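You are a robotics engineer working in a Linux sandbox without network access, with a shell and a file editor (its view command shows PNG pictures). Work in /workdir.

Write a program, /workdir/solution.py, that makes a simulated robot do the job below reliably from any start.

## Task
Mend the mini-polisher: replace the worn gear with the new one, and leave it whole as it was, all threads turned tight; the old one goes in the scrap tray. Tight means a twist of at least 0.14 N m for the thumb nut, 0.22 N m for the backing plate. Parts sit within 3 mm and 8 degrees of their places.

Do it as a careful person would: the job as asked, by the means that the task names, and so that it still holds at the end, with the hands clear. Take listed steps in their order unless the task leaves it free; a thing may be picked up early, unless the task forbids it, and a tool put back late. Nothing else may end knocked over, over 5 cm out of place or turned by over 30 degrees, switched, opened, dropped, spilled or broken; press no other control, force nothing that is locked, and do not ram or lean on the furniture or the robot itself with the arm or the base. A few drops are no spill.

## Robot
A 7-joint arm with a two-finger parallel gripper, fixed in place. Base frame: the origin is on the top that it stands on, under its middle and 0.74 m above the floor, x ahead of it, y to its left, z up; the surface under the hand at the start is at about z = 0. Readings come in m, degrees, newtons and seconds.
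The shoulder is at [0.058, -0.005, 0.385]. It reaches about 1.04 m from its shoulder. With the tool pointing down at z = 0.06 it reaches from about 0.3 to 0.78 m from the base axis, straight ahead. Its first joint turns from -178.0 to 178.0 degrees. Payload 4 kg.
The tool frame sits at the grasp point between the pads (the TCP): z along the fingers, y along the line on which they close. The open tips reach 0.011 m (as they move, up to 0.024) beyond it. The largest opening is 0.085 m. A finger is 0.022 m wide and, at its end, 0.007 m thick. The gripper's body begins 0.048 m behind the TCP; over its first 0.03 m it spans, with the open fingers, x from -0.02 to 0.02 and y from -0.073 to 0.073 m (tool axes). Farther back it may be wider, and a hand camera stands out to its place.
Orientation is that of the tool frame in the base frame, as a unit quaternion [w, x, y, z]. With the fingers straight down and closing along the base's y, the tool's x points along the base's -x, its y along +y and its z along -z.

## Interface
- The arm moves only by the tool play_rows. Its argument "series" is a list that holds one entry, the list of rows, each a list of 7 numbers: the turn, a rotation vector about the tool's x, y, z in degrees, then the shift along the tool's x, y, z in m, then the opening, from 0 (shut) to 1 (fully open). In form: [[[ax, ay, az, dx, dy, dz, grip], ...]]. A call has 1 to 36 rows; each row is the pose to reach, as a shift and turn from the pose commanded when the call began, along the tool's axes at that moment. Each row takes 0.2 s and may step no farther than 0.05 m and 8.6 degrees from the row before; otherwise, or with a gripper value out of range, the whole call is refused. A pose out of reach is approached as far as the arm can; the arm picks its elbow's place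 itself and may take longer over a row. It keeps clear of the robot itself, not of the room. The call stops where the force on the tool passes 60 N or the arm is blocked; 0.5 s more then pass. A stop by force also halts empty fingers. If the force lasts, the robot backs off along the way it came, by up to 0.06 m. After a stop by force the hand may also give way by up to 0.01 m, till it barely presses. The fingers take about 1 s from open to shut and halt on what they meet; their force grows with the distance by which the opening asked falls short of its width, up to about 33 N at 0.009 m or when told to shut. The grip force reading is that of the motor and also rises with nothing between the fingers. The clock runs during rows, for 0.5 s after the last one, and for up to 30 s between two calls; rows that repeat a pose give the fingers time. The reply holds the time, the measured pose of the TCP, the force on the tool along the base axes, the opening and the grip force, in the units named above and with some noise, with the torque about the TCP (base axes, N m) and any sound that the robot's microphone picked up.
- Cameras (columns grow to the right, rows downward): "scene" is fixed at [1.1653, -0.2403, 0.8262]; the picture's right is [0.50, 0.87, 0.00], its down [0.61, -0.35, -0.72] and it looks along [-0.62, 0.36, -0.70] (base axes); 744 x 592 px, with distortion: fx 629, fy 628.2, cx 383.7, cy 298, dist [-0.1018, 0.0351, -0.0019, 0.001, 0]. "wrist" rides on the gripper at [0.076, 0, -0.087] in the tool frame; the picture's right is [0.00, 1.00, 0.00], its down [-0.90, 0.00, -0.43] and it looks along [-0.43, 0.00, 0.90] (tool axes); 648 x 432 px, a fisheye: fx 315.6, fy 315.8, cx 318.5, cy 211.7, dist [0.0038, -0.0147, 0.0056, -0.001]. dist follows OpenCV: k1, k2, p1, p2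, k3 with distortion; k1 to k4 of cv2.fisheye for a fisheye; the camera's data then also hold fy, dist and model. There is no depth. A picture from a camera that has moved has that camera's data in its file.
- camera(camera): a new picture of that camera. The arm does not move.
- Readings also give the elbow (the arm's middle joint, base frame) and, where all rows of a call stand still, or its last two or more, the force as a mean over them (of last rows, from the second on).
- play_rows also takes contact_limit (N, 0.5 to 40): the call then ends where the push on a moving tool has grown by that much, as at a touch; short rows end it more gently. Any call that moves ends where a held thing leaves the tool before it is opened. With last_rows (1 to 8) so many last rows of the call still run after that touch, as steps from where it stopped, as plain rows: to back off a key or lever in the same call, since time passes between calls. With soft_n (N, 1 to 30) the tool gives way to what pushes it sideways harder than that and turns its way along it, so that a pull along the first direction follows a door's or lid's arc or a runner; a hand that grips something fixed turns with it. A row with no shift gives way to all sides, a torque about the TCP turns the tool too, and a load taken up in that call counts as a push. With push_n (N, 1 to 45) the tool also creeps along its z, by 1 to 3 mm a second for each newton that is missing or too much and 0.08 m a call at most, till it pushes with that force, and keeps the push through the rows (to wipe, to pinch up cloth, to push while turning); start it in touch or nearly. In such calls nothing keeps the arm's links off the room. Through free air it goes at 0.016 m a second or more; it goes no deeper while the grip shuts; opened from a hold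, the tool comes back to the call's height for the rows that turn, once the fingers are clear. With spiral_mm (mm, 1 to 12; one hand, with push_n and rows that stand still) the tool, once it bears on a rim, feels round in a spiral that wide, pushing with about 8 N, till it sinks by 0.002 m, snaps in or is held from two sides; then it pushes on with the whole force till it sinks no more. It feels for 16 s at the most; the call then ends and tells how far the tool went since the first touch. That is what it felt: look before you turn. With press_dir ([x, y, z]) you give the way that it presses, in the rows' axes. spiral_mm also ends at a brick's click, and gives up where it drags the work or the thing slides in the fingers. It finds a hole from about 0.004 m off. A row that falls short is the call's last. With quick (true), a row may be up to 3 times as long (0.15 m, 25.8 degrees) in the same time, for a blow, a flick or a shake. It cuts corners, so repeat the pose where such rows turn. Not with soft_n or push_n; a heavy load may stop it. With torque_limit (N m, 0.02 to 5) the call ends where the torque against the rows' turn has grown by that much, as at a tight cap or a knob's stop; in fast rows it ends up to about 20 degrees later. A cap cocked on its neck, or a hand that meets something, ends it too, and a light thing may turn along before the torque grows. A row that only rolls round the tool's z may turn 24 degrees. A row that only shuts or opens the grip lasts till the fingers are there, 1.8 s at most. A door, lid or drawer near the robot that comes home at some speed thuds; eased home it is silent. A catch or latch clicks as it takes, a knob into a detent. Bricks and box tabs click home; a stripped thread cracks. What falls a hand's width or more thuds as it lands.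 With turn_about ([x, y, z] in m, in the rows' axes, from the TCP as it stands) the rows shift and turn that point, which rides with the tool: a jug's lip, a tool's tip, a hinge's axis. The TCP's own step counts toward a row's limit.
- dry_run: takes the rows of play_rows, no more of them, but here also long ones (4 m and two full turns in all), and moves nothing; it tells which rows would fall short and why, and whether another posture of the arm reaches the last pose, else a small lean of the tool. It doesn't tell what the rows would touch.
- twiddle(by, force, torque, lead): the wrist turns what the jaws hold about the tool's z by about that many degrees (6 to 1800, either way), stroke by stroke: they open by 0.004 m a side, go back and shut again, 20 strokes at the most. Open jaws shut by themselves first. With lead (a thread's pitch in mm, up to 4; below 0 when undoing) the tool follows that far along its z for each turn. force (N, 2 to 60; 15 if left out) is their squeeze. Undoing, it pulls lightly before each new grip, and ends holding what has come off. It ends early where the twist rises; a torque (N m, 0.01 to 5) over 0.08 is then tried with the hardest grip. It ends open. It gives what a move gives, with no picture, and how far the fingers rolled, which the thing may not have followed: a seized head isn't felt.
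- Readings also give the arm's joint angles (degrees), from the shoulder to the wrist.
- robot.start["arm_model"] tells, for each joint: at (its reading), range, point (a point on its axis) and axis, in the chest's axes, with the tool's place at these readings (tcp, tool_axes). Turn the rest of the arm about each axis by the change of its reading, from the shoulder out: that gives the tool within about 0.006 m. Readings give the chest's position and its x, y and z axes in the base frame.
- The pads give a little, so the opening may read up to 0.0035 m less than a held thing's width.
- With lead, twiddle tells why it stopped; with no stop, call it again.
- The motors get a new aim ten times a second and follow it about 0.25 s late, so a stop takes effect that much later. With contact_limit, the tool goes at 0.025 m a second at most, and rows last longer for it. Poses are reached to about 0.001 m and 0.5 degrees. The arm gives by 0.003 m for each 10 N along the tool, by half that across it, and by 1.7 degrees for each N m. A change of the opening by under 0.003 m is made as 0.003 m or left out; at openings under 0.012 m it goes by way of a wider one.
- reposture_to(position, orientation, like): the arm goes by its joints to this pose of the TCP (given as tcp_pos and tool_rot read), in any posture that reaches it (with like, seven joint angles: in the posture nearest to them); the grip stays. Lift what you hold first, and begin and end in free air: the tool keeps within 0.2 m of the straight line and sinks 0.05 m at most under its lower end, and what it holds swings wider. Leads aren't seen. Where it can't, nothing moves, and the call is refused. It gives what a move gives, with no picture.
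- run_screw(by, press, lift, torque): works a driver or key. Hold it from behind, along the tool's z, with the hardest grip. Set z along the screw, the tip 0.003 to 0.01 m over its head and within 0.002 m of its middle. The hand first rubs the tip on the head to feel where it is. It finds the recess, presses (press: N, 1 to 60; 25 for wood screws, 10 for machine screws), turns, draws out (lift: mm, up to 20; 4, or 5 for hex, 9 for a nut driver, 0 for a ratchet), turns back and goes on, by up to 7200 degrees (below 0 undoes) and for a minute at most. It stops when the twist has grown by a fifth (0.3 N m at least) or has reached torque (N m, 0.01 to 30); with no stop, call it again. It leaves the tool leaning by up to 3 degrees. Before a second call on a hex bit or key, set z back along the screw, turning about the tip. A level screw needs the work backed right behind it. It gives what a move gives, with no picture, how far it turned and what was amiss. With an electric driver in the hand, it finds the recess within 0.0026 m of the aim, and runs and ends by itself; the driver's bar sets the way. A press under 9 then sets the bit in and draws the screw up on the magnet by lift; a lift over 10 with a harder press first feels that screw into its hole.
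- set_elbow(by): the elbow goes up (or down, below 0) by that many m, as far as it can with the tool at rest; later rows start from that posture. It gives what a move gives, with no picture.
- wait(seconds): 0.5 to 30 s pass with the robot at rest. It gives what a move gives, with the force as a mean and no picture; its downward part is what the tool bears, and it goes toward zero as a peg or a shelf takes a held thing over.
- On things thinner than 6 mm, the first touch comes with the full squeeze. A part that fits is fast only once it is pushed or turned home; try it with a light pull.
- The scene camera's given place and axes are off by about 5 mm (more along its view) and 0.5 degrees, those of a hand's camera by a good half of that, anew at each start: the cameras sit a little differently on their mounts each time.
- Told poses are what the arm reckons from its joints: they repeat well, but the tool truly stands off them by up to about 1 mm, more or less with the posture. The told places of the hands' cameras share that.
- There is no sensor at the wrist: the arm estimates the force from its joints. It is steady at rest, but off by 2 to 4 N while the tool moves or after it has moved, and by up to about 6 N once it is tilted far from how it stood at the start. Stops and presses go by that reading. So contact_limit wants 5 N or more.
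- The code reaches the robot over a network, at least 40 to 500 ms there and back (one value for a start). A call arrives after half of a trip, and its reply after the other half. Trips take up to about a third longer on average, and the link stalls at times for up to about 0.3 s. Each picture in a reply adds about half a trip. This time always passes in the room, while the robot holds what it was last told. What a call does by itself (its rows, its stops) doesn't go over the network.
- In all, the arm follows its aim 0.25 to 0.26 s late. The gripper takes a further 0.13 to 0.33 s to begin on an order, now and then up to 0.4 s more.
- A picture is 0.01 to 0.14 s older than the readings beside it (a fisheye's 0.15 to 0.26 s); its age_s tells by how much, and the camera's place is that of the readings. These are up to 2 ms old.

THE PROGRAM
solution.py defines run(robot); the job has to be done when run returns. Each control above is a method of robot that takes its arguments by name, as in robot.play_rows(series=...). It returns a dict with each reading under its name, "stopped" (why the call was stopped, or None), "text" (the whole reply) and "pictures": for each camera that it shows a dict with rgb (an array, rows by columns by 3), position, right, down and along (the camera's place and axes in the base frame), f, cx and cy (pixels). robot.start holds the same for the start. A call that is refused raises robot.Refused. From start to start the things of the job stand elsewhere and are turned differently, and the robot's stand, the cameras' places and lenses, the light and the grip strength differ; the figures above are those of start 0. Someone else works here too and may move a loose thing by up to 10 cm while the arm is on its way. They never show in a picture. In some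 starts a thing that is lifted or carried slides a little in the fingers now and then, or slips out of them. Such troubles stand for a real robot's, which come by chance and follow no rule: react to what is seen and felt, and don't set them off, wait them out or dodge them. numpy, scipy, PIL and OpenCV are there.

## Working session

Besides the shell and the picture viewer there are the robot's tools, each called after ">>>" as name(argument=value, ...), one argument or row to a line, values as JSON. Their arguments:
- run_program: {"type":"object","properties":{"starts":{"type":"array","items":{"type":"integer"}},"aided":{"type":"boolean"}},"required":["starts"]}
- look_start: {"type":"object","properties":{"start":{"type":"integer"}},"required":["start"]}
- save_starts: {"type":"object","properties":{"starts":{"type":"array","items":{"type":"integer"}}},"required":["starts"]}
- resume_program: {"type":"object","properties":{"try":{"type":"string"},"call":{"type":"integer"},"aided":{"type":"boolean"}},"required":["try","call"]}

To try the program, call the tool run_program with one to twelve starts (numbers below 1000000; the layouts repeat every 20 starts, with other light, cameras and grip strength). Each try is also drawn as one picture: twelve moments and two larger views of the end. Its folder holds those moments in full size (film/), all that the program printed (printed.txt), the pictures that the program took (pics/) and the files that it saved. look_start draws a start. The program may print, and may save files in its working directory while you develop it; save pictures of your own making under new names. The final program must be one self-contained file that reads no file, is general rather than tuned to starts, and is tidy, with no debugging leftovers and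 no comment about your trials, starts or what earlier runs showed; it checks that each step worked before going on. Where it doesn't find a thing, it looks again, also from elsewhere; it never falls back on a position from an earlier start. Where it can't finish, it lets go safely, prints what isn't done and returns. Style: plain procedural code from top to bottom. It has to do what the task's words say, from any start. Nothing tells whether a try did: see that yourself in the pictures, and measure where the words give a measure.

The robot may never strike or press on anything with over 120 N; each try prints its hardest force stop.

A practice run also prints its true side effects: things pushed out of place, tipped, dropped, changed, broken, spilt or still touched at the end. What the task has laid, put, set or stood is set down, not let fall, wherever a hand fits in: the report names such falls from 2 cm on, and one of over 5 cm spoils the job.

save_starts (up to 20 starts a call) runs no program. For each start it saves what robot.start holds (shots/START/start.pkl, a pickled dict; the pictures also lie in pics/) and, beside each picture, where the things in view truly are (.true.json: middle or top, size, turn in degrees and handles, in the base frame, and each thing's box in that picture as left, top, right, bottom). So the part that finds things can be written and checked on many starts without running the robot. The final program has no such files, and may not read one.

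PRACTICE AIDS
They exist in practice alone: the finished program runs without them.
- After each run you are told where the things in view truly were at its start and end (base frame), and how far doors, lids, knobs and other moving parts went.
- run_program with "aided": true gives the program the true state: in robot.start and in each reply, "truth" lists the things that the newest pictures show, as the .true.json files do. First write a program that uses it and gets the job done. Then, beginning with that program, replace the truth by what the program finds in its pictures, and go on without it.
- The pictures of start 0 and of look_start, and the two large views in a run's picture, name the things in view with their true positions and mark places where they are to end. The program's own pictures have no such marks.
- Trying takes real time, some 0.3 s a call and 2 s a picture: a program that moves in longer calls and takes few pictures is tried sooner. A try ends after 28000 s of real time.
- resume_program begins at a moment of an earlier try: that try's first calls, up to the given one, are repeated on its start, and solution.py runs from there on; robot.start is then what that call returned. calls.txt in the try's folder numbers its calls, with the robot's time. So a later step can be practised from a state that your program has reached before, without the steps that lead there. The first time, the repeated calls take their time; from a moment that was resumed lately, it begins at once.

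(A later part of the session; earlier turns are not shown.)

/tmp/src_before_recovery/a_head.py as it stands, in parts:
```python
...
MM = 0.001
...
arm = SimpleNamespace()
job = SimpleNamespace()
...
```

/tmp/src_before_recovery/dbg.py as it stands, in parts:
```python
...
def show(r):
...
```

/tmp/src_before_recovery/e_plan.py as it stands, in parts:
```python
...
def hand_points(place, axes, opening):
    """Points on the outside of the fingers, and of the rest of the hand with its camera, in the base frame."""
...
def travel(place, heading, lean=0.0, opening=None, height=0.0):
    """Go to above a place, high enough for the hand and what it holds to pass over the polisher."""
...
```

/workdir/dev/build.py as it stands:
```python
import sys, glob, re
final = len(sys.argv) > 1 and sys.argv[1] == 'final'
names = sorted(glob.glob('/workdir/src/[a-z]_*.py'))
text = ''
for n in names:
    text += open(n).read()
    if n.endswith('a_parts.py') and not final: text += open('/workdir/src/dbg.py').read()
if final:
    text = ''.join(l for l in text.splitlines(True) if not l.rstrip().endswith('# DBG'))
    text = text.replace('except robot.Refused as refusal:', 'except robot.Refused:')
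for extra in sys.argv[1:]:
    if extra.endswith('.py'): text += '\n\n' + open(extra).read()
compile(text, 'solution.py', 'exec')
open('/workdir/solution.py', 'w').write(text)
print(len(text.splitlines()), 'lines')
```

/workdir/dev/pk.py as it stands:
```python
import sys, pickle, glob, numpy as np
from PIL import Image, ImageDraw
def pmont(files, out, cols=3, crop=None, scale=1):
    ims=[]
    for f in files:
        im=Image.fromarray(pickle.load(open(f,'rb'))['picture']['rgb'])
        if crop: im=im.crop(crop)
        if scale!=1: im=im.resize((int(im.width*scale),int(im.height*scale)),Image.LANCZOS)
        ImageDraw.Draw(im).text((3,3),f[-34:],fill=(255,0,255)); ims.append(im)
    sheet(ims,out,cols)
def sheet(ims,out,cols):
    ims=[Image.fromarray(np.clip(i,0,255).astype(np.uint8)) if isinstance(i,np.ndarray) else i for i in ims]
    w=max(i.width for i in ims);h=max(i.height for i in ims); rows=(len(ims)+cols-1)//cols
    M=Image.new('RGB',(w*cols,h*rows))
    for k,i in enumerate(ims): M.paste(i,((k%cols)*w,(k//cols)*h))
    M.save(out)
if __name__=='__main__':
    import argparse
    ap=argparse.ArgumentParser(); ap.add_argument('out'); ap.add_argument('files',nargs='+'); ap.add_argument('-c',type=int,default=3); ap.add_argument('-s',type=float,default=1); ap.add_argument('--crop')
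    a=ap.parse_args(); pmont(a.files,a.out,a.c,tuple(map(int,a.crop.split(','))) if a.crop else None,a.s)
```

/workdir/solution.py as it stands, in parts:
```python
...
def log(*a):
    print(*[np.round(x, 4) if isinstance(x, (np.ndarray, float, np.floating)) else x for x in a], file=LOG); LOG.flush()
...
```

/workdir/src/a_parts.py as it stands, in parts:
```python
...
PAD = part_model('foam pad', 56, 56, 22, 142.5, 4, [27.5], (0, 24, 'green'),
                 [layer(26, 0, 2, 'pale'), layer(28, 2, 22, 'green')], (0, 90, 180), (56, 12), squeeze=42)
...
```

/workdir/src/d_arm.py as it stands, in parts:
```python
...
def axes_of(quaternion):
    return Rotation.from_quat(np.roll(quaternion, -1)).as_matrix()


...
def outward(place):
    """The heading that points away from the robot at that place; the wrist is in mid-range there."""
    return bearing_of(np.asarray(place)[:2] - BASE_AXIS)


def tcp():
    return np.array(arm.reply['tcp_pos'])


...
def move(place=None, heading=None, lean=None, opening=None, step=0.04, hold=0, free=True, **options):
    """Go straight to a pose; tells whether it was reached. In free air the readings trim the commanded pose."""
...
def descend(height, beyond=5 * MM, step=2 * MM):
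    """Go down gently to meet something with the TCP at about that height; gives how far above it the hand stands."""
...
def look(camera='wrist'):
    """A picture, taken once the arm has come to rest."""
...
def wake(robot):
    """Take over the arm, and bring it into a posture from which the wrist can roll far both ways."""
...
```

View /tmp/m.png

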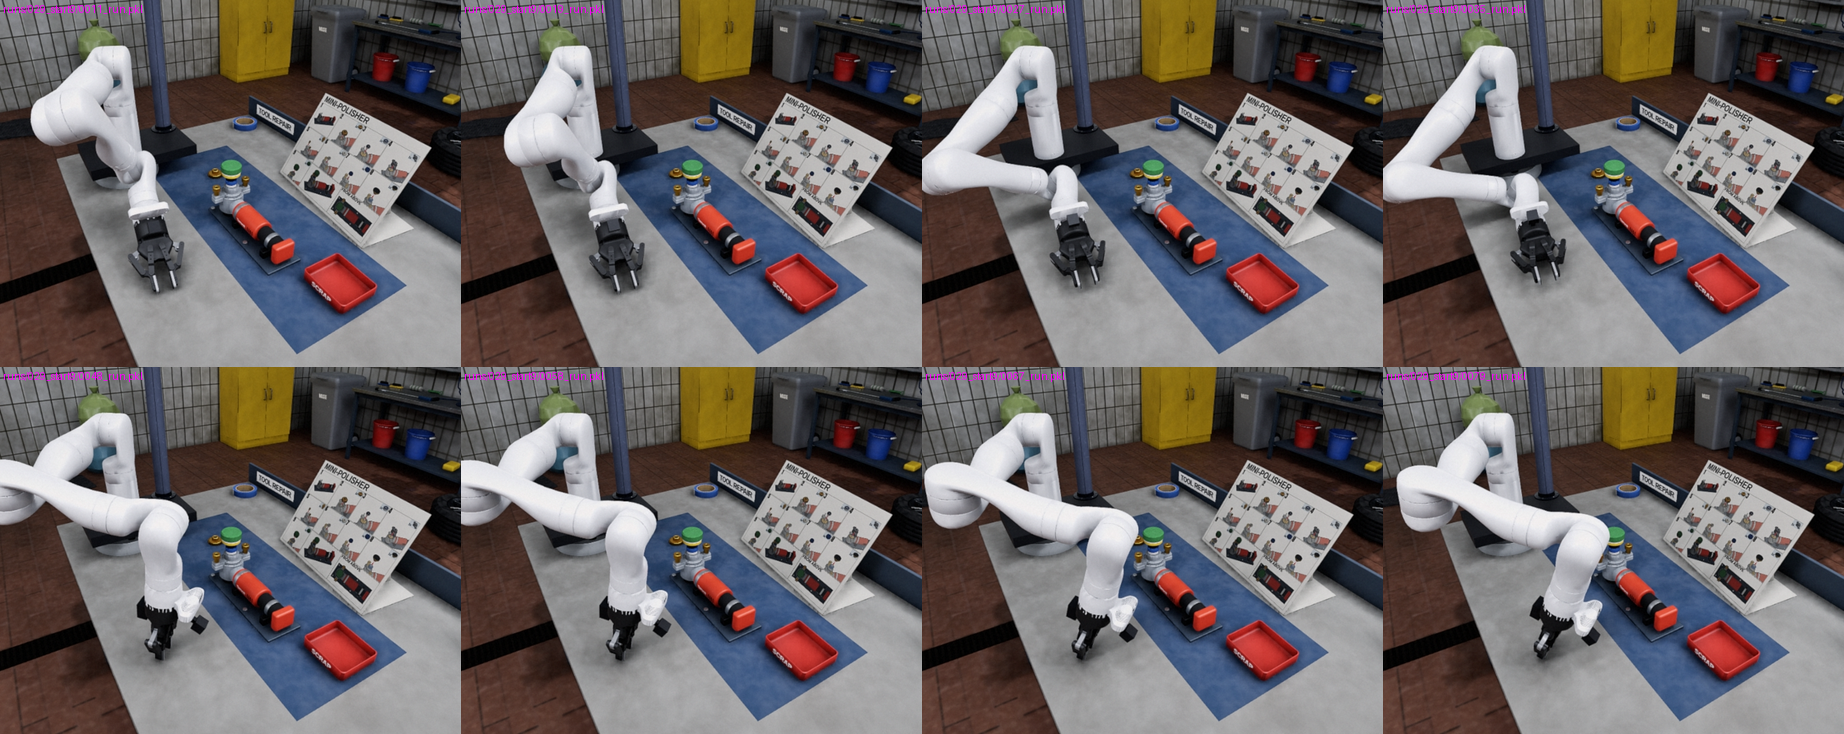

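```bash
cd /workdir; sed -n '/^#3[3-9]/,/^#44/p' runs/029_start9/log.txt | cut -c1-260; grep -l set_elbow dev/*.py runs/*/solution.py | head; for d in runs/022_start*; do python3 - $d <<'E'
import sys,re
J=[list(map(int,m)) for m in re.findall(r'J \[(-?\d+), (-?\d+), (-?\d+)\]',open(sys.argv[1]+'/log.txt').read())]
t=open(sys.argv[1]+'/log.txt').read()
print(sys.argv[1],'J3',min(j[1] for j in J),max(j[1] for j in J),'J7',min(j[2] for j in J),max(j[2] for j in J),t.count('out of reach'),t.count('short'))
E
done
```

```text
#33 move<descend t 47.4 p [0.5497, -0.0805, 0.0467] a -9.2 F [-2.8, -1.9, 4.0] Tz 0.1 w 0.0307 gf 0.0 J [-52, -29, 60] 
LEAN 86 [ 0.5497 -0.0805  0.0467] fingers 0.0339 body 0.0082 [-2.8, -1.9, 4.0] [0.08, 0.4, 0.1]
#35 PIC 0035_run scene
#36 move t 49.8 p [0.5508, -0.0808, 0.1308] a -9.2 F [-2.6, -2.2, 1.2] Tz 0.04 w 0.0307 gf 0.1 J [-52, -34, 66] 
#37 move t 53.4 p [0.5505, -0.0796, 0.2505] a -9.1 F [0.4, 0.4, 0.7] Tz 0.05 w 0.0307 gf 0.1 J [-46, -92, 129] 
#38 roll<travel t 55.8 p [0.5499, -0.0789, 0.2497] a 44.0 F [-0.7, -0.2, -1.2] Tz 0.05 w 0.0307 gf 0.1 J [-41, -117, 175] 
    | out of reach, approached as far as the arm can: row 3 (row 3: joint 6, 7 at its end (1 is at the shoulder); short by 0.001 m and 11.0 degrees)
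#39 move<travel t 56.6 p [0.5492, -0.0784, 0.2499] a 44.5 F [-0.8, -1.4, -0.9] Tz 0.06 w 0.0307 gf 0.0 J [-41, -117, 176] 
    | out of reach, approached as far as the arm can: row 1 (row 1: joint 6, 7 at its end (1 is at the shoulder); short by 0.001 m and 7.0 degrees)
#40 move<travel t 57.4 p [0.5481, -0.0778, 0.2499] a 44.6 F [-0.1, -0.9, -0.8] Tz -0.03 w 0.0307 gf 0.1 J [-41, -117, 175] 
    | out of reach, approached as far as the arm can: row 1 (row 1: joint 6, 7 at its end (1 is at the shoulder); short by 0.001 m and 7.0 degrees)
#41 move t 58.5 p [0.547, -0.077, 0.2295] a 44.4 F [-0.1, -0.7, -0.6] Tz -0.01 w 0.0307 gf 0.0 J [-38, -111, 176] 
    | out of reach, approached as far as the arm can: row 2 (row 2: joint 6, 7 at its end (1 is at the shoulder); short by 0.02 m and 7.0 degrees)
#42 move t 59.9 p [0.5476, -0.0813, 0.1317] a 43.8 F [0.5, 0.4, -1.0] Tz -0.1 w 0.0307 gf 0.0 J [-41, -98, 175] 
    | out of reach, approached as far as the arm can: row 4 (row 4: joint 7 at its end (1 is at the shoulder); short by 0.032 m and 1.0 degrees)
#43 move<descend t 64.9 p [0.5484, -0.0814, 0.0664] a 43.8 F [1.5, 1.7, -1.2] Tz 0.02 w 0.0307 gf 0.0 J [-42, -89, 175] 
#44 move<descend t 68.7 p [0.5479, -0.0808, 0.0251] a 43.8 F [0.2, 0.9, 0.3] Tz 0.01 w 0.0307 gf 0.2 J [-42, -81, 175] stopped in row 16: the force on the tool changed by as much as was asked; the commanded pose now lies on the r
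runs/022_start10 J3 -85 86 J7 -107 126 0 0
runs/022_start11 J3 -85 86 J7 -159 127 0 0
runs/022_start12 J3 -79 89 J7 -110 127 4 4
runs/022_start13 J3 -79 88 J7 -104 123 0 0
runs/022_start15 J3 -70 88 J7 -112 112 0 0
runs/022_start16 J3 -99 92 J7 -123 127 0 0
runs/022_start17 J3 -99 92 J7 -101 120 0 0
runs/022_start2 J3 -85 88 J7 -140 122 0 0
runs/022_start4 J3 -73 89 J7 -102 117 0 0
runs/022_start6 J3 -89 88 J7 -103 121 0 0
runs/022_start7 J3 -78 97 J7 -112 123 0 0
runs/022_start9 J3 -82 90 J7 -109 123 0 0
```

```bash
cd /workdir; grep -B1 "out of reach" runs/022_start12/log.txt | cut -c1-220; cat > /tmp/lean.py <<'E'
def elbow():
    try: arm.reply=arm.robot.set_elbow(by=0.5); show(arm.reply); log(arm.reply['joint angles'],arm.reply['elbow'])
    except arm.robot.Refused as e: log('REF',e)
def run(robot):
    job.mount, job.hold, job.places, job.stack_top = np.zeros(6), None, {}, PAD.seat + PAD.height
    wake(robot)
    p=np.array([0.55,-0.08])
    travel(p,outward(p),height=0.25,opening=0.03)
    elbow(); elbow()
    move([*p,0.06],lean=86); move([*p,0.25],lean=0); elbow()
    for H,leans in ((150,(-40,-50,-60,-75)),(-90,(-50,)),(90,(66,))):
        move([*p,0.25],lean=0); elbow(); travel(p,outward(p)+H,height=0.25); elbow()
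        for lean in leans:
            move([*p,0.13],lean=lean)
            move([*p,0.1 if lean<0 else 0.06])
            descend(0.0,beyond=0,step=3*MM)
            f,b=hand_points(tcp(),axes_of(arm.reply['tool_rot']),0.03)
            log('LEAN',lean,tcp(),'fingers',f[:,2].min(),'body',b[:,2].min(),arm.reply['force'],arm.reply['wrist_torque'])
            look('scene')
            move([*p,0.13])
    move([*p,0.25],lean=0); elbow()
E
python3 dev/build.py /tmp/lean.py
```

```text
#278 move<pick_up<install t 543.0 p [0.1666, 0.2182, 0.0807] a 90.0 F [-1.4, -3.3, 0.8] Tz 0.16 w 0.0364 gf 0.0 J [42, -34, -52] 
    | out of reach, approached as far as the arm can: row 1 (row 1: the arm would meet the robot's body; short by 0.025 m and 0.0 degrees)
#279 move<descend<pick_up t 543.8 p [0.1666, 0.2182, 0.0808] a 90.0 F [-1.5, -3.2, 0.7] Tz 0.16 w 0.0364 gf 0.1 J [42, -34, -52] 
    | out of reach, approached as far as the arm can: row 1 (row 1: the arm would meet the robot's body; short by 0.004 m and 0.0 degrees)
--
#291 move<pick_up<install t 558.3 p [0.167, 0.2178, 0.0807] a 90.2 F [-0.8, -3.1, -1.6] Tz 0.08 w 0.0364 gf 0.1 J [40, -39, -54] 
    | out of reach, approached as far as the arm can: row 1 (row 1: the arm would meet the robot's body; short by 0.025 m and 0.0 degrees)
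#292 move<descend<pick_up t 559.1 p [0.167, 0.2179, 0.0807] a 90.2 F [-0.8, -3.0, -1.5] Tz 0.08 w 0.0364 gf 0.0 J [40, -39, -54] 
    | out of reach, approached as far as the arm can: row 1 (row 1: the arm would meet the robot's body; short by 0.004 m and 0.0 degrees)
1322 lines
```

>>> run_program(
  starts=[9],
)

```text
start 9: the program ran to its end; ended at 139 s after 85 calls; force stops 0; side effects: none; picture: runs/030_start9/film.png
truly, at the start (base frame, m): new gear middle [0.176, 0.254, 0.011], turned 81.0 degrees; gear cover middle [0.39, 0.19, 0.087], turned 0.0 degrees; grease seal middle [0.39, 0.19, 0.103], turned 0.0 degrees; dust collar middle [0.39, 0.19, 0.113], turned 0.0 degrees; foam pad middle [0.39, 0.19, 0.154], turned 0.0 degrees; thumb nut middle [0.39, 0.144, 0.096], turned 0.0 degrees; thumb nut middle [0.39, 0.236, 0.096], turned 0.0 degrees; backing plate middle [0.39, 0.19, 0.13], turned 0.0 degrees; scrap tray top [0.755, 0.26, 0.004], turned 0.0 degrees; leaflet middle [0.496, 0.522, 0.133], turned -7.0 degrees
truly, at the end (base frame, m): new gear middle [0.176, 0.254, 0.011], turned 81.0 degrees; gear cover middle [0.39, 0.19, 0.087], turned 0.0 degrees; grease seal middle [0.39, 0.19, 0.103], turned 0.0 degrees; dust collar middle [0.39, 0.19, 0.113], turned 0.0 degrees; foam pad middle [0.39, 0.19, 0.154], turned 0.0 degrees; thumb nut middle [0.39, 0.144, 0.096], turned 0.0 degrees; thumb nut middle [0.39, 0.236, 0.096], turned 0.0 degrees; backing plate middle [0.39, 0.19, 0.13], turned 0.0 degrees; scrap tray top [0.755, 0.26, 0.004], turned 0.0 degrees
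```

```bash
cd /workdir; grep -v "descend" runs/030_start9/log.txt | cut -c1-200; python3 dev/pk.py /tmp/m.png runs/030_start9/*.pkl -c 3 -s 0.7
```

```text
#1 roll<travel t 4.1 p [0.2116, 0.408, 0.3571] a -9.5 F [1.1, 0.2, -1.8] Tz -0.17 w 0.0853 gf 0.1 J [80, 15, -74] 
#2 move<travel t 8.7 p [0.5488, -0.0792, 0.2501] a -9.4 F [-0.8, -1.9, -2.8] Tz -0.07 w 0.0307 gf 0.1 J [7, 26, 14] 
REF 0.5 is not a number from -0.4 to 0.4
REF 0.5 is not a number from -0.4 to 0.4
#3 move t 13.9 p [0.5511, -0.0808, 0.0598] a -9.2 F [-1.3, -1.9, 2.0] Tz -0.03 w 0.0307 gf 0.0 J [-40, -22, 48] 
#4 move t 18.4 p [0.5493, -0.081, 0.2497] a -9.1 F [-0.9, 0.6, -0.6] Tz 0.11 w 0.0307 gf 0.1 J [-47, -80, 133] 
REF 0.5 is not a number from -0.4 to 0.4
#5 move t 20.1 p [0.55, -0.0803, 0.2498] a -9.1 F [-0.7, 0.4, -0.3] Tz 0.0 w 0.0307 gf 0.0 J [-46, -80, 134] 
REF 0.5 is not a number from -0.4 to 0.4
#6 roll<travel t 22.7 p [0.5488, -0.0802, 0.2498] a 44.2 F [-1.0, -0.2, -1.4] Tz -0.09 w 0.0307 gf 0.1 J [-41, -117, 175] 
    | out of reach, approached as far as the arm can: row 3 (row 3: joint 6, 7 at its end (1 is at the shoulder); short by 0.001 m and 11.0 degrees)
#7 move<travel t 23.5 p [0.5486, -0.0786, 0.2502] a 44.2 F [-1.1, 0.2, -1.2] Tz 0.07 w 0.0307 gf 0.0 J [-41, -117, 175] 
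    | out of reach, approached as far as the arm can: row 1 (row 1: joint 6, 7 at its end (1 is at the shoulder); short by 0.001 m and 7.0 degrees)
#8 move<travel t 24.3 p [0.5479, -0.0782, 0.2501] a 44.6 F [-0.7, 0.7, -0.9] Tz -0.01 w 0.0307 gf 0.0 J [-41, -117, 175] 
    | out of reach, approached as far as the arm can: row 1 (row 1: joint 6, 7 at its end (1 is at the shoulder); short by 0.001 m and 7.0 degrees)
REF 0.5 is not a number from -0.4 to 0.4
#9 move t 25.4 p [0.5472, -0.0775, 0.2202] a 44.2 F [1.0, 1.6, -3.8] Tz -0.14 w 0.0307 gf 0.1 J [-37, -107, 175] 
    | out of reach, approached as far as the arm can: row 2 (row 2: joint 6, 7 at its end (1 is at the shoulder); short by 0.01 m and 3.0 degrees)
#10 move t 26.6 p [0.5468, -0.0806, 0.1493] a 43.7 F [1.4, 0.9, 0.4] Tz 0.08 w 0.0307 gf 0.0 J [-39, -100, 175] 
    | out of reach, approached as far as the arm can: row 3 (row 3: joint 7 at its end (1 is at the shoulder); short by 0.019 m and 1.0 degrees)
LEAN -40 [ 0.5467 -0.0797  0.0255] fingers 0.0003 body 0.0663 [-0.2, 0.5, -0.7] [-0.09, -0.07, 0.11]
#16 PIC 0016_run scene
#17 move t 41.7 p [0.5499, -0.08, 0.129] a 43.3 F [-0.2, 1.9, -0.2] Tz 0.02 w 0.0307 gf 0.0 J [-39, -97, 175] 
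#18 move t 43.4 p [0.5486, -0.0784, 0.1298] a 43.5 F [0.1, -0.1, -0.2] Tz -0.03 w 0.0307 gf 0.1 J [-35, -105, 175] 
    | out of reach, approached as far as the arm can: row 1 (row 1: joint 6, 7 at its end (1 is at the shoulder); short by 0.002 m and 3.0 degrees)
#19 move t 44.4 p [0.5484, -0.0805, 0.1146] a 43.1 F [-0.6, 1.8, -0.2] Tz 0.0 w 0.0307 gf 0.1 J [-36, -99, 175] 
    | out of reach, approached as far as the arm can: row 1 (row 1: joint 7 at its end (1 is at the shoulder); short by 0.015 m and 0.0 degrees)
LEAN -50 [ 0.5489 -0.0825  0.0259] fingers 0.0003 body 0.065 [2.2, -0.3, -1.2] [-0.02, 0.29, -0.08]
#25 PIC 0025_run scene
#26 move t 56.8 p [0.5498, -0.0823, 0.1299] a 42.7 F [-2.3, 0.4, 0.8] Tz 0.06 w 0.0307 gf 0.0 J [-37, -94, 175] 
#27 move t 57.7 p [0.5494, -0.0832, 0.1293] a 42.5 F [-1.2, 1.8, -0.9] Tz 0.03 w 0.0307 gf 0.0 J [-35, -101, 176] 
    | out of reach, approached as far as the arm can: row 1 (row 1: joint 6, 7 at its end (1 is at the shoulder); short by 0.001 m and 5.0 degrees)
#28 move t 58.5 p [0.5502, -0.0791, 0.1001] a 42.6 F [-0.3, 1.3, -0.9] Tz 0.04 w 0.0307 gf 0.1 J [-35, -94, 175] 
LEAN -60 [ 0.5485 -0.0789  0.0261] fingers 0.0004 body 0.0642 [0.9, 0.8, -0.3] [-0.27, -0.03, 0.01]
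#34 PIC 0034_run scene
#35 move t 69.8 p [0.5494, -0.0801, 0.1303] a 42.2 F [-1.2, 1.6, -1.3] Tz 0.02 w 0.0307 gf 0.0 J [-36, -94, 175] 
#36 move t 70.7 p [0.5487, -0.0795, 0.1296] a 42.2 F [-0.9, 1.0, -0.7] Tz 0.02 w 0.0307 gf 0.1 J [-32, -100, 176] 
    | out of reach, approached as far as the arm can: row 1 (row 1: joint 6, 7 at its end (1 is at the shoulder); short by 0.001 m and 4.0 degrees)
#37 move t 71.5 p [0.5498, -0.0798, 0.1003] a 42.2 F [1.4, 0.6, 0.3] Tz -0.05 w 0.0307 gf 0.0 J [-33, -95, 175] 
    | out of reach, approached as far as the arm can: row 10 (row 10: joint 7 at its end (1 is at the shoulder); short by 0.004 m and 1.0 degrees)
LEAN -75 [ 0.5489 -0.0822  0.0264] fingers 0.0005 body 0.0626 [-1.3, 0.8, 0.2] [-0.22, -0.06, 0.13]
#44 PIC 0044_run scene
#45 move t 83.8 p [0.5496, -0.0798, 0.1299] a 41.4 F [-0.3, 1.1, -0.5] Tz -0.02 w 0.0307 gf 0.0 J [-33, -89, 175] 
#46 move t 85.9 p [0.5496, -0.0789, 0.2492] a 41.7 F [0.5, -0.4, -2.6] Tz -0.05 w 0.0307 gf 0.0 J [-45, -104, 175] 
REF 0.5 is not a number from -0.4 to 0.4
#47 roll<travel t 88.8 p [0.5498, -0.0794, 0.2496] a -99.7 F [1.3, -0.1, -2.8] Tz -0.12 w 0.0307 gf 0.0 J [-37, -49, 60] 
#48 move<travel t 89.6 p [0.5497, -0.0793, 0.2497] a -99.4 F [1.4, -0.1, -2.4] Tz -0.18 w 0.0307 gf 0.1 J [-37, -49, 61] 
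REF 0.5 is not a number from -0.4 to 0.4
#49 move t 91.7 p [0.5504, -0.0801, 0.13] a -99.4 F [2.3, 0.7, -2.2] Tz 0.21 w 0.0307 gf 0.0 J [-66, -67, 93] 
#50 move t 93.2 p [0.5495, -0.0798, 0.1003] a -99.4 F [1.7, 0.2, -3.4] Tz 0.05 w 0.0307 gf 0.0 J [-65, -66, 94] 
LEAN -50 [ 0.5499 -0.0802  0.0242] fingers 0.0006 body -0.0043 [0.7, 1.5, -0.7] [0.05, -0.02, 0.04]
#56 PIC 0056_run scene
#57 move t 105.3 p [0.5504, -0.0791, 0.1302] a -99.4 F [0.7, 1.1, -1.5] Tz -0.04 w 0.0307 gf 0.0 J [-65, -68, 93] 
#58 move t 108.1 p [0.5492, -0.0802, 0.2486] a -99.4 F [2.4, -0.4, -3.3] Tz -0.04 w 0.0307 gf 0.0 J [-39, -52, 59] 
REF 0.5 is not a number from -0.4 to 0.4
#59 roll<travel t 111.6 p [0.5482, -0.0785, 0.2489] a 44.2 F [0.3, -0.6, -0.2] Tz 0.05 w 0.0307 gf 0.0 J [-41, -118, 175] 
    | out of reach, approached as far as the arm can: row 8 (row 8: joint 6, 7 at its end (1 is at the shoulder); short by 0.002 m and 16.0 degrees)
#60 move<travel t 112.4 p [0.5474, -0.0783, 0.2489] a 44.7 F [0.3, 0.0, -0.9] Tz -0.11 w 0.0307 gf 0.0 J [-41, -118, 175] 
    | out of reach, approached as far as the arm can: row 1 (row 1: joint 6, 7 at its end (1 is at the shoulder); short by 0.001 m and 7.0 degrees)
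#61 move<travel t 113.2 p [0.5465, -0.0777, 0.2489] a 44.7 F [-0.1, 0.0, -1.4] Tz -0.16 w 0.0307 gf 0.0 J [-41, -118, 175] 
    | out of reach, approached as far as the arm can: row 1 (row 1: joint 6, 7 at its end (1 is at the shoulder); short by 0.002 m and 7.0 degrees)
REF 0.5 is not a number from -0.4 to 0.4
#62 move t 114.3 p [0.5464, -0.0772, 0.2324] a 44.8 F [-0.8, 0.9, -2.1] Tz -0.02 w 0.0307 gf 0.0 J [-44, -126, 175] 
    | out of reach, approached as far as the arm can: row 2 (row 2: joint 6, 7 at its end (1 is at the shoulder); short by 0.01 m and 6.0 degrees)
#63 move t 115.1 p [0.5459, -0.0778, 0.2187] a 44.4 F [0.6, 0.4, -1.1] Tz 0.02 w 0.0307 gf 0.0 J [-45, -125, 175] 
    | out of reach, approached as far as the arm can: row 1 (row 1: joint 6, 7 at its end (1 is at the shoulder); short by 0.021 m and 0.0 degrees)
    | out of reach, approached as far as the arm can: row 21 (row 21: joint 7 at its end (1 is at the shoulder); short by 0.003 m and 1.0 degrees)
    | out of reach, approached as far as the arm can: row 11 (row 11: joint 7 at its end (1 is at the shoulder); short by 0.003 m and 1.0 degrees)
LEAN 66 [ 0.5435 -0.0813  0.0253] fingers 0.0002 body 0.0665 [2.1, 0.4, -0.5] [-0.21, 0.25, 0.04]
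#73 PIC 0073_run scene
#74 move t 137.6 p [0.5461, -0.0805, 0.0722] a 43.3 F [1.0, 2.5, -1.4] Tz -0.13 w 0.0307 gf 0.1 J [-54, -86, 175] 
    | out of reach, approached as far as the arm can: row 2 (row 2: joint 7 at its end (1 is at the shoulder); short by 0.023 m and 0.0 degrees)
#75 move t 139.2 p [0.5501, -0.081, 0.2497] a 43.0 F [0.2, 1.4, -1.8] Tz -0.17 w 0.0307 gf 0.0 J [-43, -114, 175] 
REF 0.5 is not a number from -0.4 to 0.4
```

View /tmp/m.png

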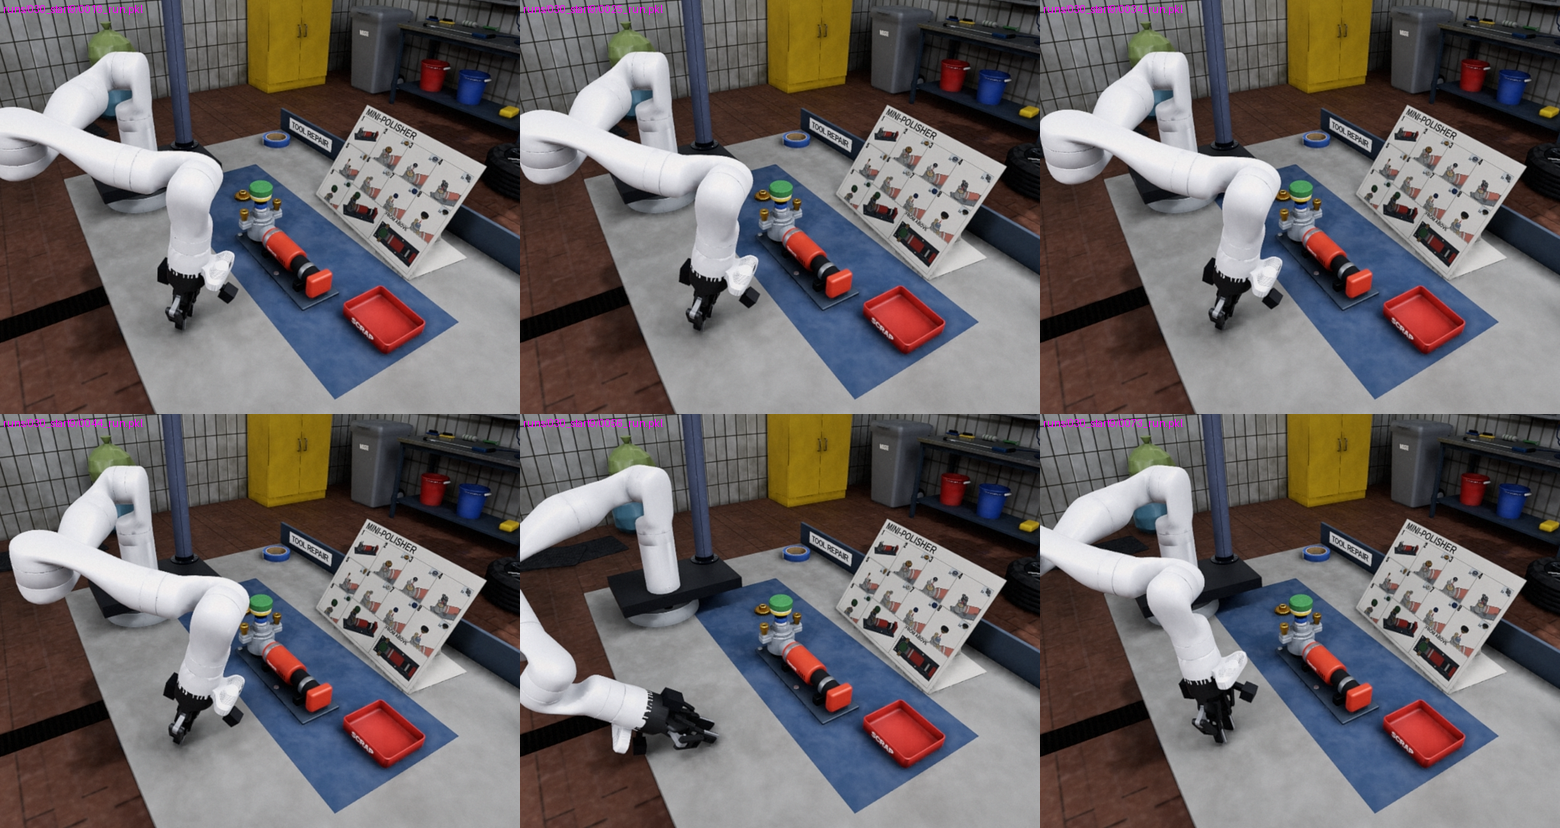

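```bash
cd /workdir; sed -i 's/by=0.5/by=0.4/' /tmp/lean.py; python3 dev/build.py /tmp/lean.py; grep -E "^(plan|spot|#2[6-9][0-9] move<(pick|desc)|#30[0-9] move<(pick|desc))" runs/022_start12/log.txt | sed -n 4,30p | cut -c1-160
```

```text
1322 lines
spot new gear [([0.1701, 0.2151], 0.53, 0.43)]
spot new gear []
spot new gear [([0.1691, 0.2149], 0.62, 0.42)]
spot new gear [([0.1669, 0.2147], 0.76, 0.68)]
#264 move<descend<scrap t 526.4 p [0.7342, 0.3543, 0.0455] a 27.7 F [-0.6, -3.3, -0.7] Tz 0.21 w 0.022 gf 37.6 J [28, 1, 0] stopped in row 16: the force on the 
spot new gear [([0.1668, 0.2152], 0.82, 0.81)]
plan new gear 89.9948 -8 8.375
#275 move<pick_up<install t 540.8 p [0.1665, 0.2183, 0.0801] a 89.9 F [-1.4, -3.4, 0.7] Tz 0.17 w 0.0364 gf 0.2 J [42, -34, -51] 
spot new gear [([0.167, 0.2145], 0.62, 0.71)]
#278 move<pick_up<install t 543.0 p [0.1666, 0.2182, 0.0807] a 90.0 F [-1.4, -3.3, 0.8] Tz 0.16 w 0.0364 gf 0.0 J [42, -34, -52] 
#279 move<descend<pick_up t 543.8 p [0.1666, 0.2182, 0.0808] a 90.0 F [-1.5, -3.2, 0.7] Tz 0.16 w 0.0364 gf 0.1 J [42, -34, -52] 
#280 move<descend<pick_up t 545.0 p [0.1666, 0.2182, 0.0808] a 90.0 F [-1.44, -3.29, 0.78] Tz 0.16 w 0.0364 gf 0.1 J [42, -34, -52] 
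#281 move<descend<pick_up t 545.9 p [0.1663, 0.2178, 0.0832] a 89.9 F [-1.4, -3.5, 0.7] Tz 0.16 w 0.0364 gf 0.1 J [42, -35, -51] 
spot new gear [([0.1671, 0.2149], 0.8, 0.79)]
plan new gear 89.9948 -8 8.375
#288 move<pick_up<install t 556.1 p [0.1661, 0.2179, 0.08] a 90.2 F [-0.7, -2.8, -2.1] Tz 0.11 w 0.0364 gf 0.0 J [40, -39, -54] 
spot new gear [([0.167, 0.2147], 0.6, 0.75)]
#291 move<pick_up<install t 558.3 p [0.167, 0.2178, 0.0807] a 90.2 F [-0.8, -3.1, -1.6] Tz 0.08 w 0.0364 gf 0.1 J [40, -39, -54] 
#292 move<descend<pick_up t 559.1 p [0.167, 0.2179, 0.0807] a 90.2 F [-0.8, -3.0, -1.5] Tz 0.08 w 0.0364 gf 0.0 J [40, -39, -54] 
#293 move<descend<pick_up t 560.4 p [0.167, 0.2178, 0.0807] a 90.2 F [-0.81, -3.01, -1.48] Tz 0.1 w 0.0364 gf 0.0 J [40, -39, -54] 
#294 move<descend<pick_up t 561.2 p [0.1669, 0.2177, 0.0828] a 90.1 F [-1.1, -2.5, -2.5] Tz 0.06 w 0.0364 gf 0.1 J [40, -39, -53] 
spot new gear [([0.167, 0.2146], 0.8, 0.73)]
plan new gear 29.9948 -8 8.3667
#300 move<pick_up<install t 570.6 p [0.1698, 0.2156, 0.0788] a 29.7 F [-1.2, -3.0, -0.5] Tz 0.04 w 0.0364 gf 0.1 J [43, -20, -82] 
spot new gear [([0.1669, 0.2146], 0.61, 0.72)]
#303 move<pick_up<install t 572.8 p [0.1699, 0.2153, 0.0542] a 29.7 F [-0.7, -2.8, -0.5] Tz 0.06 w 0.0364 gf 0.0 J [50, -10, -85] 
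#304 move<descend<pick_up t 574.2 p [0.1705, 0.2162, 0.0384] a 29.7 F [-1.1, -1.9, 0.6] Tz 0.15 w 0.0364 gf 0.1 J [55, -4, -85] 
```

>>> run_program(
  starts=[9],
  aided=true,
)

```text
start 9: the program ran to its end; ended at 154 s after 91 calls; force stops 0; side effects: none; picture: runs/031_start9/film.png
truly, at the start (base frame, m): new gear middle [0.176, 0.254, 0.011], turned 81.0 degrees; gear cover middle [0.39, 0.19, 0.087], turned 0.0 degrees; grease seal middle [0.39, 0.19, 0.103], turned 0.0 degrees; dust collar middle [0.39, 0.19, 0.113], turned 0.0 degrees; foam pad middle [0.39, 0.19, 0.154], turned 0.0 degrees; thumb nut middle [0.39, 0.144, 0.096], turned 0.0 degrees; thumb nut middle [0.39, 0.236, 0.096], turned 0.0 degrees; backing plate middle [0.39, 0.19, 0.13], turned 0.0 degrees; scrap tray top [0.755, 0.26, 0.004], turned 0.0 degrees; leaflet middle [0.496, 0.522, 0.133], turned -7.0 degrees
truly, at the end (base frame, m): new gear middle [0.176, 0.254, 0.011], turned 81.0 degrees; gear cover middle [0.39, 0.19, 0.087], turned 0.0 degrees; grease seal middle [0.39, 0.19, 0.103], turned 0.0 degrees; dust collar middle [0.39, 0.19, 0.113], turned 0.0 degrees; foam pad middle [0.39, 0.19, 0.154], turned 0.0 degrees; thumb nut middle [0.39, 0.144, 0.096], turned 0.0 degrees; thumb nut middle [0.39, 0.236, 0.096], turned 0.0 degrees; backing plate middle [0.39, 0.19, 0.13], turned 0.0 degrees; scrap tray top [0.755, 0.26, 0.004], turned 0.0 degrees
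```

```bash
cd /workdir; grep -v "descend" runs/031_start9/log.txt | cut -c1-170
```

```text
#1 roll<travel t 4.1 p [0.2116, 0.408, 0.3571] a -9.5 F [1.1, 0.2, -1.8] Tz -0.17 w 0.0853 gf 0.1 J [80, 15, -74] 
#2 move<travel t 8.7 p [0.5488, -0.0792, 0.2501] a -9.4 F [-0.8, -1.9, -2.8] Tz -0.07 w 0.0307 gf 0.1 J [7, 26, 14] 
#3  t 9.9 p [0.5493, -0.0792, 0.2502] a -9.4 F [-0.6, -0.8, -3.0] Tz -0.13 w 0.0307 gf 0.1 J [1, 16, 9] 
    | out of reach, approached as far as the arm can: row 1
[1.0, 34.3, 16.4, 90.3, -11.0, 57.2, 9.3] [0.2991, -0.0021, 0.7311]
#4  t 10.8 p [0.5492, -0.0791, 0.2502] a -9.4 F [-0.6, -0.8, -3.0] Tz -0.12 w 0.0307 gf 0.1 J [1, 16, 9] 
    | out of reach, approached as far as the arm can: row 1
[1.0, 34.3, 16.5, 90.3, -11.0, 57.2, 9.3] [0.299, -0.0011, 0.732]
#5 move t 15.8 p [0.5508, -0.0809, 0.06] a -9.2 F [-1.5, -1.6, 1.5] Tz 0.02 w 0.0307 gf 0.0 J [-40, -22, 48] 
#6 move t 19.6 p [0.5502, -0.079, 0.2498] a -9.1 F [-0.6, 1.1, -1.5] Tz -0.04 w 0.0307 gf 0.1 J [-46, -80, 133] 
#7  t 22.6 p [0.5497, -0.0795, 0.2496] a -9.4 F [0.7, -0.2, -1.4] Tz -0.06 w 0.0307 gf 0.0 J [-18, -13, 172] 
    | out of reach, approached as far as the arm can: row 1
[-17.5, 34.7, -13.1, 89.6, -171.0, -56.5, 172.3] [0.286, -0.077, 0.7309]
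#8 move t 23.4 p [0.5497, -0.0795, 0.2494] a -9.4 F [0.7, -0.2, -1.4] Tz -0.07 w 0.0307 gf 0.2 J [-18, -13, 172] 
#9  t 24.3 p [0.5497, -0.0795, 0.2494] a -9.4 F [0.7, -0.2, -1.4] Tz -0.07 w 0.0307 gf 0.1 J [-18, -13, 172] 
    | out of reach, approached as far as the arm can: row 1
[-17.5, 34.8, -13.2, 89.6, -170.9, -56.5, 172.3] [0.286, -0.077, 0.7309]
#10 roll<travel t 27.9 p [0.5496, -0.0798, 0.2497] a 43.9 F [-0.4, 0.9, -0.5] Tz 0.0 w 0.0307 gf 0.1 J [-41, -117, 175] 
    | out of reach, approached as far as the arm can: row 3 (row 3: joint 6, 7 at its end (1 is at the shoulder); short by 0.001 m and 11.0 degrees)
#11 move<travel t 28.7 p [0.5487, -0.0791, 0.2496] a 44.4 F [0.4, 0.8, -0.6] Tz -0.06 w 0.0307 gf 0.0 J [-41, -117, 175] 
    | out of reach, approached as far as the arm can: row 1 (row 1: joint 6, 7 at its end (1 is at the shoulder); short by 0.001 m and 7.0 degrees)
#12 move<travel t 29.5 p [0.5477, -0.0787, 0.2496] a 44.4 F [0.4, 1.1, -0.5] Tz -0.05 w 0.0307 gf 0.1 J [-41, -117, 175] 
    | out of reach, approached as far as the arm can: row 1 (row 1: joint 6, 7 at its end (1 is at the shoulder); short by 0.001 m and 7.0 degrees)
#13  t 30.4 p [0.5478, -0.0787, 0.2496] a 44.4 F [0.4, 1.1, -0.4] Tz -0.05 w 0.0307 gf 0.0 J [-41, -117, 175] 
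    | out of reach, approached as far as the arm can: row 1
[-41.1, 87.5, -117.3, 89.4, -92.1, -117.4, 175.1] [0.3669, -0.287, 0.4091]
#14 move t 32.2 p [0.5466, -0.0788, 0.2296] a 44.3 F [0.2, 1.0, -0.9] Tz -0.04 w 0.0307 gf 0.0 J [-38, -111, 175] 
    | out of reach, approached as far as the arm can: row 2 (row 2: joint 6, 7 at its end (1 is at the shoulder); short by 0.02 m and 7.0 degrees)
#15 move t 33.4 p [0.5479, -0.0808, 0.1425] a 43.8 F [0.5, 0.5, -1.3] Tz 0.04 w 0.0307 gf 0.0 J [-41, -99, 175] 
    | out of reach, approached as far as the arm can: row 3 (row 3: joint 7 at its end (1 is at the shoulder); short by 0.01 m and 1.0 degrees)
LEAN -40 [ 0.5475 -0.0805  0.0249] fingers 0.0001 body 0.0671 [-0.5, 0.0, -0.6] [-0.12, -0.06, 0.05]
#21 PIC 0021_run scene
#22 move t 47.4 p [0.5491, -0.0797, 0.1301] a 43.8 F [-0.1, -0.2, -1.5] Tz -0.06 w 0.0307 gf 0.0 J [-41, -98, 176] 
#23 move t 48.4 p [0.5477, -0.0791, 0.1299] a 43.7 F [1.1, -0.2, -1.8] Tz -0.06 w 0.0307 gf 0.1 J [-35, -104, 176] 
    | out of reach, approached as far as the arm can: row 2 (row 2: joint 6, 7 at its end (1 is at the shoulder); short by 0.002 m and 7.0 degrees)
#24 move t 49.5 p [0.5489, -0.08, 0.1004] a 43.2 F [-0.3, 1.2, -0.6] Tz 0.1 w 0.0307 gf 0.1 J [-36, -98, 175] 
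    | out of reach, approached as far as the arm can: row 1 (row 1: joint 7 at its end (1 is at the shoulder); short by 0.003 m and 1.0 degrees)
    | out of reach, approached as far as the arm can: row 21 (row 21: joint 7 at its end (1 is at the shoulder); short by 0.004 m and 1.0 degrees)
LEAN -50 [ 0.5481 -0.0825  0.0261] fingers 0.0005 body 0.0648 [-0.8, 0.3, -0.2] [-0.19, -0.12, 0.03]
#33 PIC 0033_run scene
#34 move t 63.8 p [0.5498, -0.0808, 0.13] a 42.2 F [-0.9, 0.3, -2.2] Tz -0.14 w 0.0307 gf 0.1 J [-36, -93, 175] 
#35 move t 64.7 p [0.5486, -0.0794, 0.1295] a 42.1 F [1.6, 1.9, -1.8] Tz -0.03 w 0.0307 gf 0.0 J [-31, -97, 175] 
    | out of reach, approached as far as the arm can: row 2 (row 2: joint 6, 7 at its end (1 is at the shoulder); short by 0.002 m and 7.0 degrees)
#36 move t 66.0 p [0.5484, -0.0785, 0.1005] a 41.6 F [0.1, 0.4, -0.4] Tz 0.0 w 0.0307 gf 0.0 J [-31, -98, 175] 
    | out of reach, approached as far as the arm can: row 1 (row 1: joint 6, 7 at its end (1 is at the shoulder); short by 0.004 m and 1.0 degrees)
    | out of reach, approached as far as the arm can: row 14 (row 14: joint 7 at its end (1 is at the shoulder); short by 0.004 m and 1.0 degrees)
LEAN -60 [ 0.5478 -0.0806  0.0266] fingers 0.0006 body 0.0615 [0.6, -0.5, -0.8] [-0.08, 0.03, -0.04]
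#45 PIC 0045_run scene
#46 move t 81.0 p [0.5501, -0.0798, 0.1293] a 41.2 F [-1.7, 2.1, -0.4] Tz 0.05 w 0.0307 gf 0.0 J [-32, -91, 175] 
#47 move t 81.8 p [0.5503, -0.0797, 0.1292] a 41.1 F [-1.3, 1.5, -0.4] Tz 0.11 w 0.0307 gf 0.0 J [-31, -96, 176] 
    | out of reach, approached as far as the arm can: row 1 (row 1: joint 6, 7 at its end (1 is at the shoulder); short by 0.0 m and 6.0 degrees)
#48 move t 82.6 p [0.5493, -0.0794, 0.1002] a 41.2 F [-0.7, 0.3, -2.6] Tz -0.03 w 0.0307 gf 0.0 J [-31, -90, 175] 
    | out of reach, approached as far as the arm can: row 17 (row 17: joint 7 at its end (1 is at the shoulder); short by 0.004 m and 1.0 degrees)
LEAN -75 [ 0.5484 -0.0822  0.0264] fingers 0.0004 body 0.0592 [0.5, 1.4, -2.4] [-0.29, 0.17, 0.05]
#55 PIC 0055_run scene
#56 move t 95.1 p [0.5505, -0.0809, 0.1304] a 40.1 F [-0.4, 2.1, -2.1] Tz -0.01 w 0.0307 gf 0.0 J [-31, -90, 175] 
#57 move t 96.4 p [0.5497, -0.0795, 0.2501] a 40.9 F [0.3, 1.5, 0.0] Tz -0.07 w 0.0307 gf 0.1 J [-46, -100, 176] 
#58  t 97.3 p [0.5498, -0.0793, 0.2496] a 40.9 F [0.3, 1.4, 0.1] Tz -0.04 w 0.0307 gf 0.0 J [-46, -100, 176] 
    | out of reach, approached as far as the arm can: row 1
[-45.7, 75.5, -100.3, 88.3, -104.5, -100.5, 175.5] [0.334, -0.299, 0.496]
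#59 roll<travel t 100.0 p [0.55, -0.0803, 0.2495] a -99.4 F [-1.2, 0.3, -0.9] Tz -0.12 w 0.0307 gf 0.1 J [-37, -49, 61] 
#60 move<travel t 100.8 p [0.5498, -0.0801, 0.2492] a -99.2 F [-1.2, 0.4, -0.9] Tz -0.12 w 0.0307 gf 0.0 J [-37, -49, 61] 
#61  t 102.8 p [0.5501, -0.08, 0.2496] a -99.2 F [-0.3, -0.9, -2.1] Tz 0.01 w 0.0307 gf 0.1 J [-18, -15, 82] 
    | out of reach, approached as far as the arm can: row 1
[-18.5, 35.0, -14.6, 89.4, -170.0, -56.8, 81.8] [0.286, -0.082, 0.73]
#62 move t 104.7 p [0.5505, -0.0799, 0.1303] a -99.4 F [0.6, 1.4, -1.0] Tz -0.12 w 0.0307 gf 0.0 J [-63, -58, 102] 
#63 move t 105.5 p [0.5498, -0.0806, 0.0999] a -99.4 F [-0.4, 1.3, -2.3] Tz -0.09 w 0.0307 gf 0.0 J [-64, -60, 100] 
LEAN -50 [ 0.5497 -0.0804  0.0242] fingers 0.0006 body -0.0043 [1.2, 0.9, -1.5] [0.08, -0.02, 0.06]
#69 PIC 0069_run scene
#70 move t 117.0 p [0.5495, -0.0805, 0.1303] a -99.4 F [2.6, 0.1, -1.0] Tz 0.16 w 0.0307 gf 0.1 J [-66, -68, 92] 
#71 move t 119.0 p [0.5498, -0.0811, 0.2502] a -99.5 F [0.9, -0.6, -2.0] Tz 0.01 w 0.0307 gf 0.0 J [-40, -54, 58] 
#72  t 121.1 p [0.5501, -0.0801, 0.2499] a -99.5 F [-0.1, 0.2, -1.1] Tz -0.11 w 0.0307 gf 0.1 J [-20, -17, 80] 
    | out of reach, approached as far as the arm can: row 1
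[-20.0, 35.4, -17.0, 89.3, -168.6, -57.0, 80.3] [0.285, -0.088, 0.729]
#73 roll<travel t 124.6 p [0.5486, -0.0786, 0.2493] a 44.3 F [2.5, 0.9, -1.5] Tz 0.11 w 0.0307 gf 0.1 J [-41, -117, 175] 
    | out of reach, approached as far as the arm can: row 8 (row 8: joint 6, 7 at its end (1 is at the shoulder); short by 0.002 m and 16.0 degrees)
#74 move<travel t 125.4 p [0.5486, -0.0786, 0.2493] a 44.3 F [2.6, 0.9, -1.5] Tz 0.11 w 0.0307 gf 0.0 J [-41, -117, 175] 
    | out of reach, approached as far as the arm can: row 1 (row 1: joint 6, 7 at its end (1 is at the shoulder); short by 0.001 m and 7.0 degrees)
#75 move<travel t 126.2 p [0.5472, -0.0777, 0.2493] a 44.8 F [2.5, 0.8, -0.7] Tz 0.11 w 0.0307 gf 0.3 J [-41, -117, 175] 
    | out of reach, approached as far as the arm can: row 1 (row 1: joint 6, 7 at its end (1 is at the shoulder); short by 0.001 m and 7.0 degrees)
#76  t 127.1 p [0.5473, -0.0777, 0.2493] a 44.8 F [2.5, 0.8, -0.7] Tz 0.11 w 0.0307 gf 0.0 J [-41, -117, 175] 
    | out of reach, approached as far as the arm can: row 1
[-41.1, 87.4, -117.2, 89.4, -92.3, -117.3, 175.4] [0.367, -0.2868, 0.4089]
#77 move t 128.0 p [0.5472, -0.0773, 0.2323] a 44.8 F [1.9, 1.6, -0.5] Tz 0.01 w 0.0307 gf 0.0 J [-44, -127, 176] 
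    | out of reach, approached as far as the arm can: row 2 (row 2: joint 6, 7 at its end (1 is at the shoulder); short by 0.009 m and 5.0 degrees)
#78 move t 128.8 p [0.5467, -0.0781, 0.2184] a 44.3 F [0.0, 0.5, -0.4] Tz -0.03 w 0.0307 gf 0.1 J [-45, -125, 175] 
    | out of reach, approached as far as the arm can: row 1 (row 1: joint 6, 7 at its end (1 is at the shoulder); short by 0.021 m and 0.0 degrees)
    | out of reach, approached as far as the arm can: row 13 (row 13: joint 7 at its end (1 is at the shoulder); short by 0.003 m and 1.0 degrees)
    | out of reach, approached as far as the arm can: row 15 (row 15: joint 7 at its end (1 is at the shoulder); short by 0.003 m and 1.0 degrees)
LEAN 66 [ 0.5437 -0.0804  0.0254] fingers 0.0002 body 0.0664 [0.3, -0.1, -0.3] [-0.02, -0.08, 0.02]
#88 PIC 0088_run scene
#89 move t 151.2 p [0.5473, -0.0798, 0.0838] a 43.0 F [1.3, 1.2, -2.5] Tz -0.11 w 0.0307 gf 0.2 J [-54, -88, 176] 
    | out of reach, approached as far as the arm can: row 2 (row 2: joint 7 at its end (1 is at the shoulder); short by 0.012 m and 0.0 degrees)
#90 move t 152.8 p [0.5488, -0.0804, 0.2503] a 43.0 F [0.4, 0.4, 0.3] Tz -0.07 w 0.0307 gf 0.0 J [-44, -110, 175] 
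#91  t 153.7 p [0.5489, -0.0804, 0.2497] a 43.0 F [0.3, 0.5, 0.7] Tz -0.02 w 0.0307 gf 0.0 J [-44, -110, 175] 
    | out of reach, approached as far as the arm can: row 1
[-43.7, 82.3, -109.7, 88.9, -97.5, -109.7, 175.2] [0.3511, -0.2981, 0.447]
```

```bash
cd /workdir; cat > /tmp/lean.py <<'E'
def run(robot):
    job.mount, job.hold, job.places, job.stack_top = np.zeros(6), None, {}, PAD.seat + PAD.height
    wake(robot)
    p=np.array([0.55,-0.08])
    travel(p,outward(p),height=0.25,opening=0.03)
    for H,leans in ((-90,(-54,-60,-68,-80)),(60,(64,)),(40,(64,)),(-125,(-50,)),(-145,(-50,))):
        travel(p,outward(p)+H,height=0.25)
        for lean in leans:
            move([*p,0.25],lean=lean)
            move([*p,0.1 if lean<0 else 0.06])
            descend(0.0,beyond=0,step=3*MM)
            f,b=hand_points(tcp(),axes_of(arm.reply['tool_rot']),0.03)
            log('LEAN',H,lean,arm.lean,tcp(),'fingers',f[:,2].min(),'body',b[:,2].min(),arm.reply['joint angles'])
            move([*p,0.25])
        move(lean=0); log('BACK',arm.reply['joint angles'])
E
python3 dev/build.py /tmp/lean.py
```

```text
1316 lines
```

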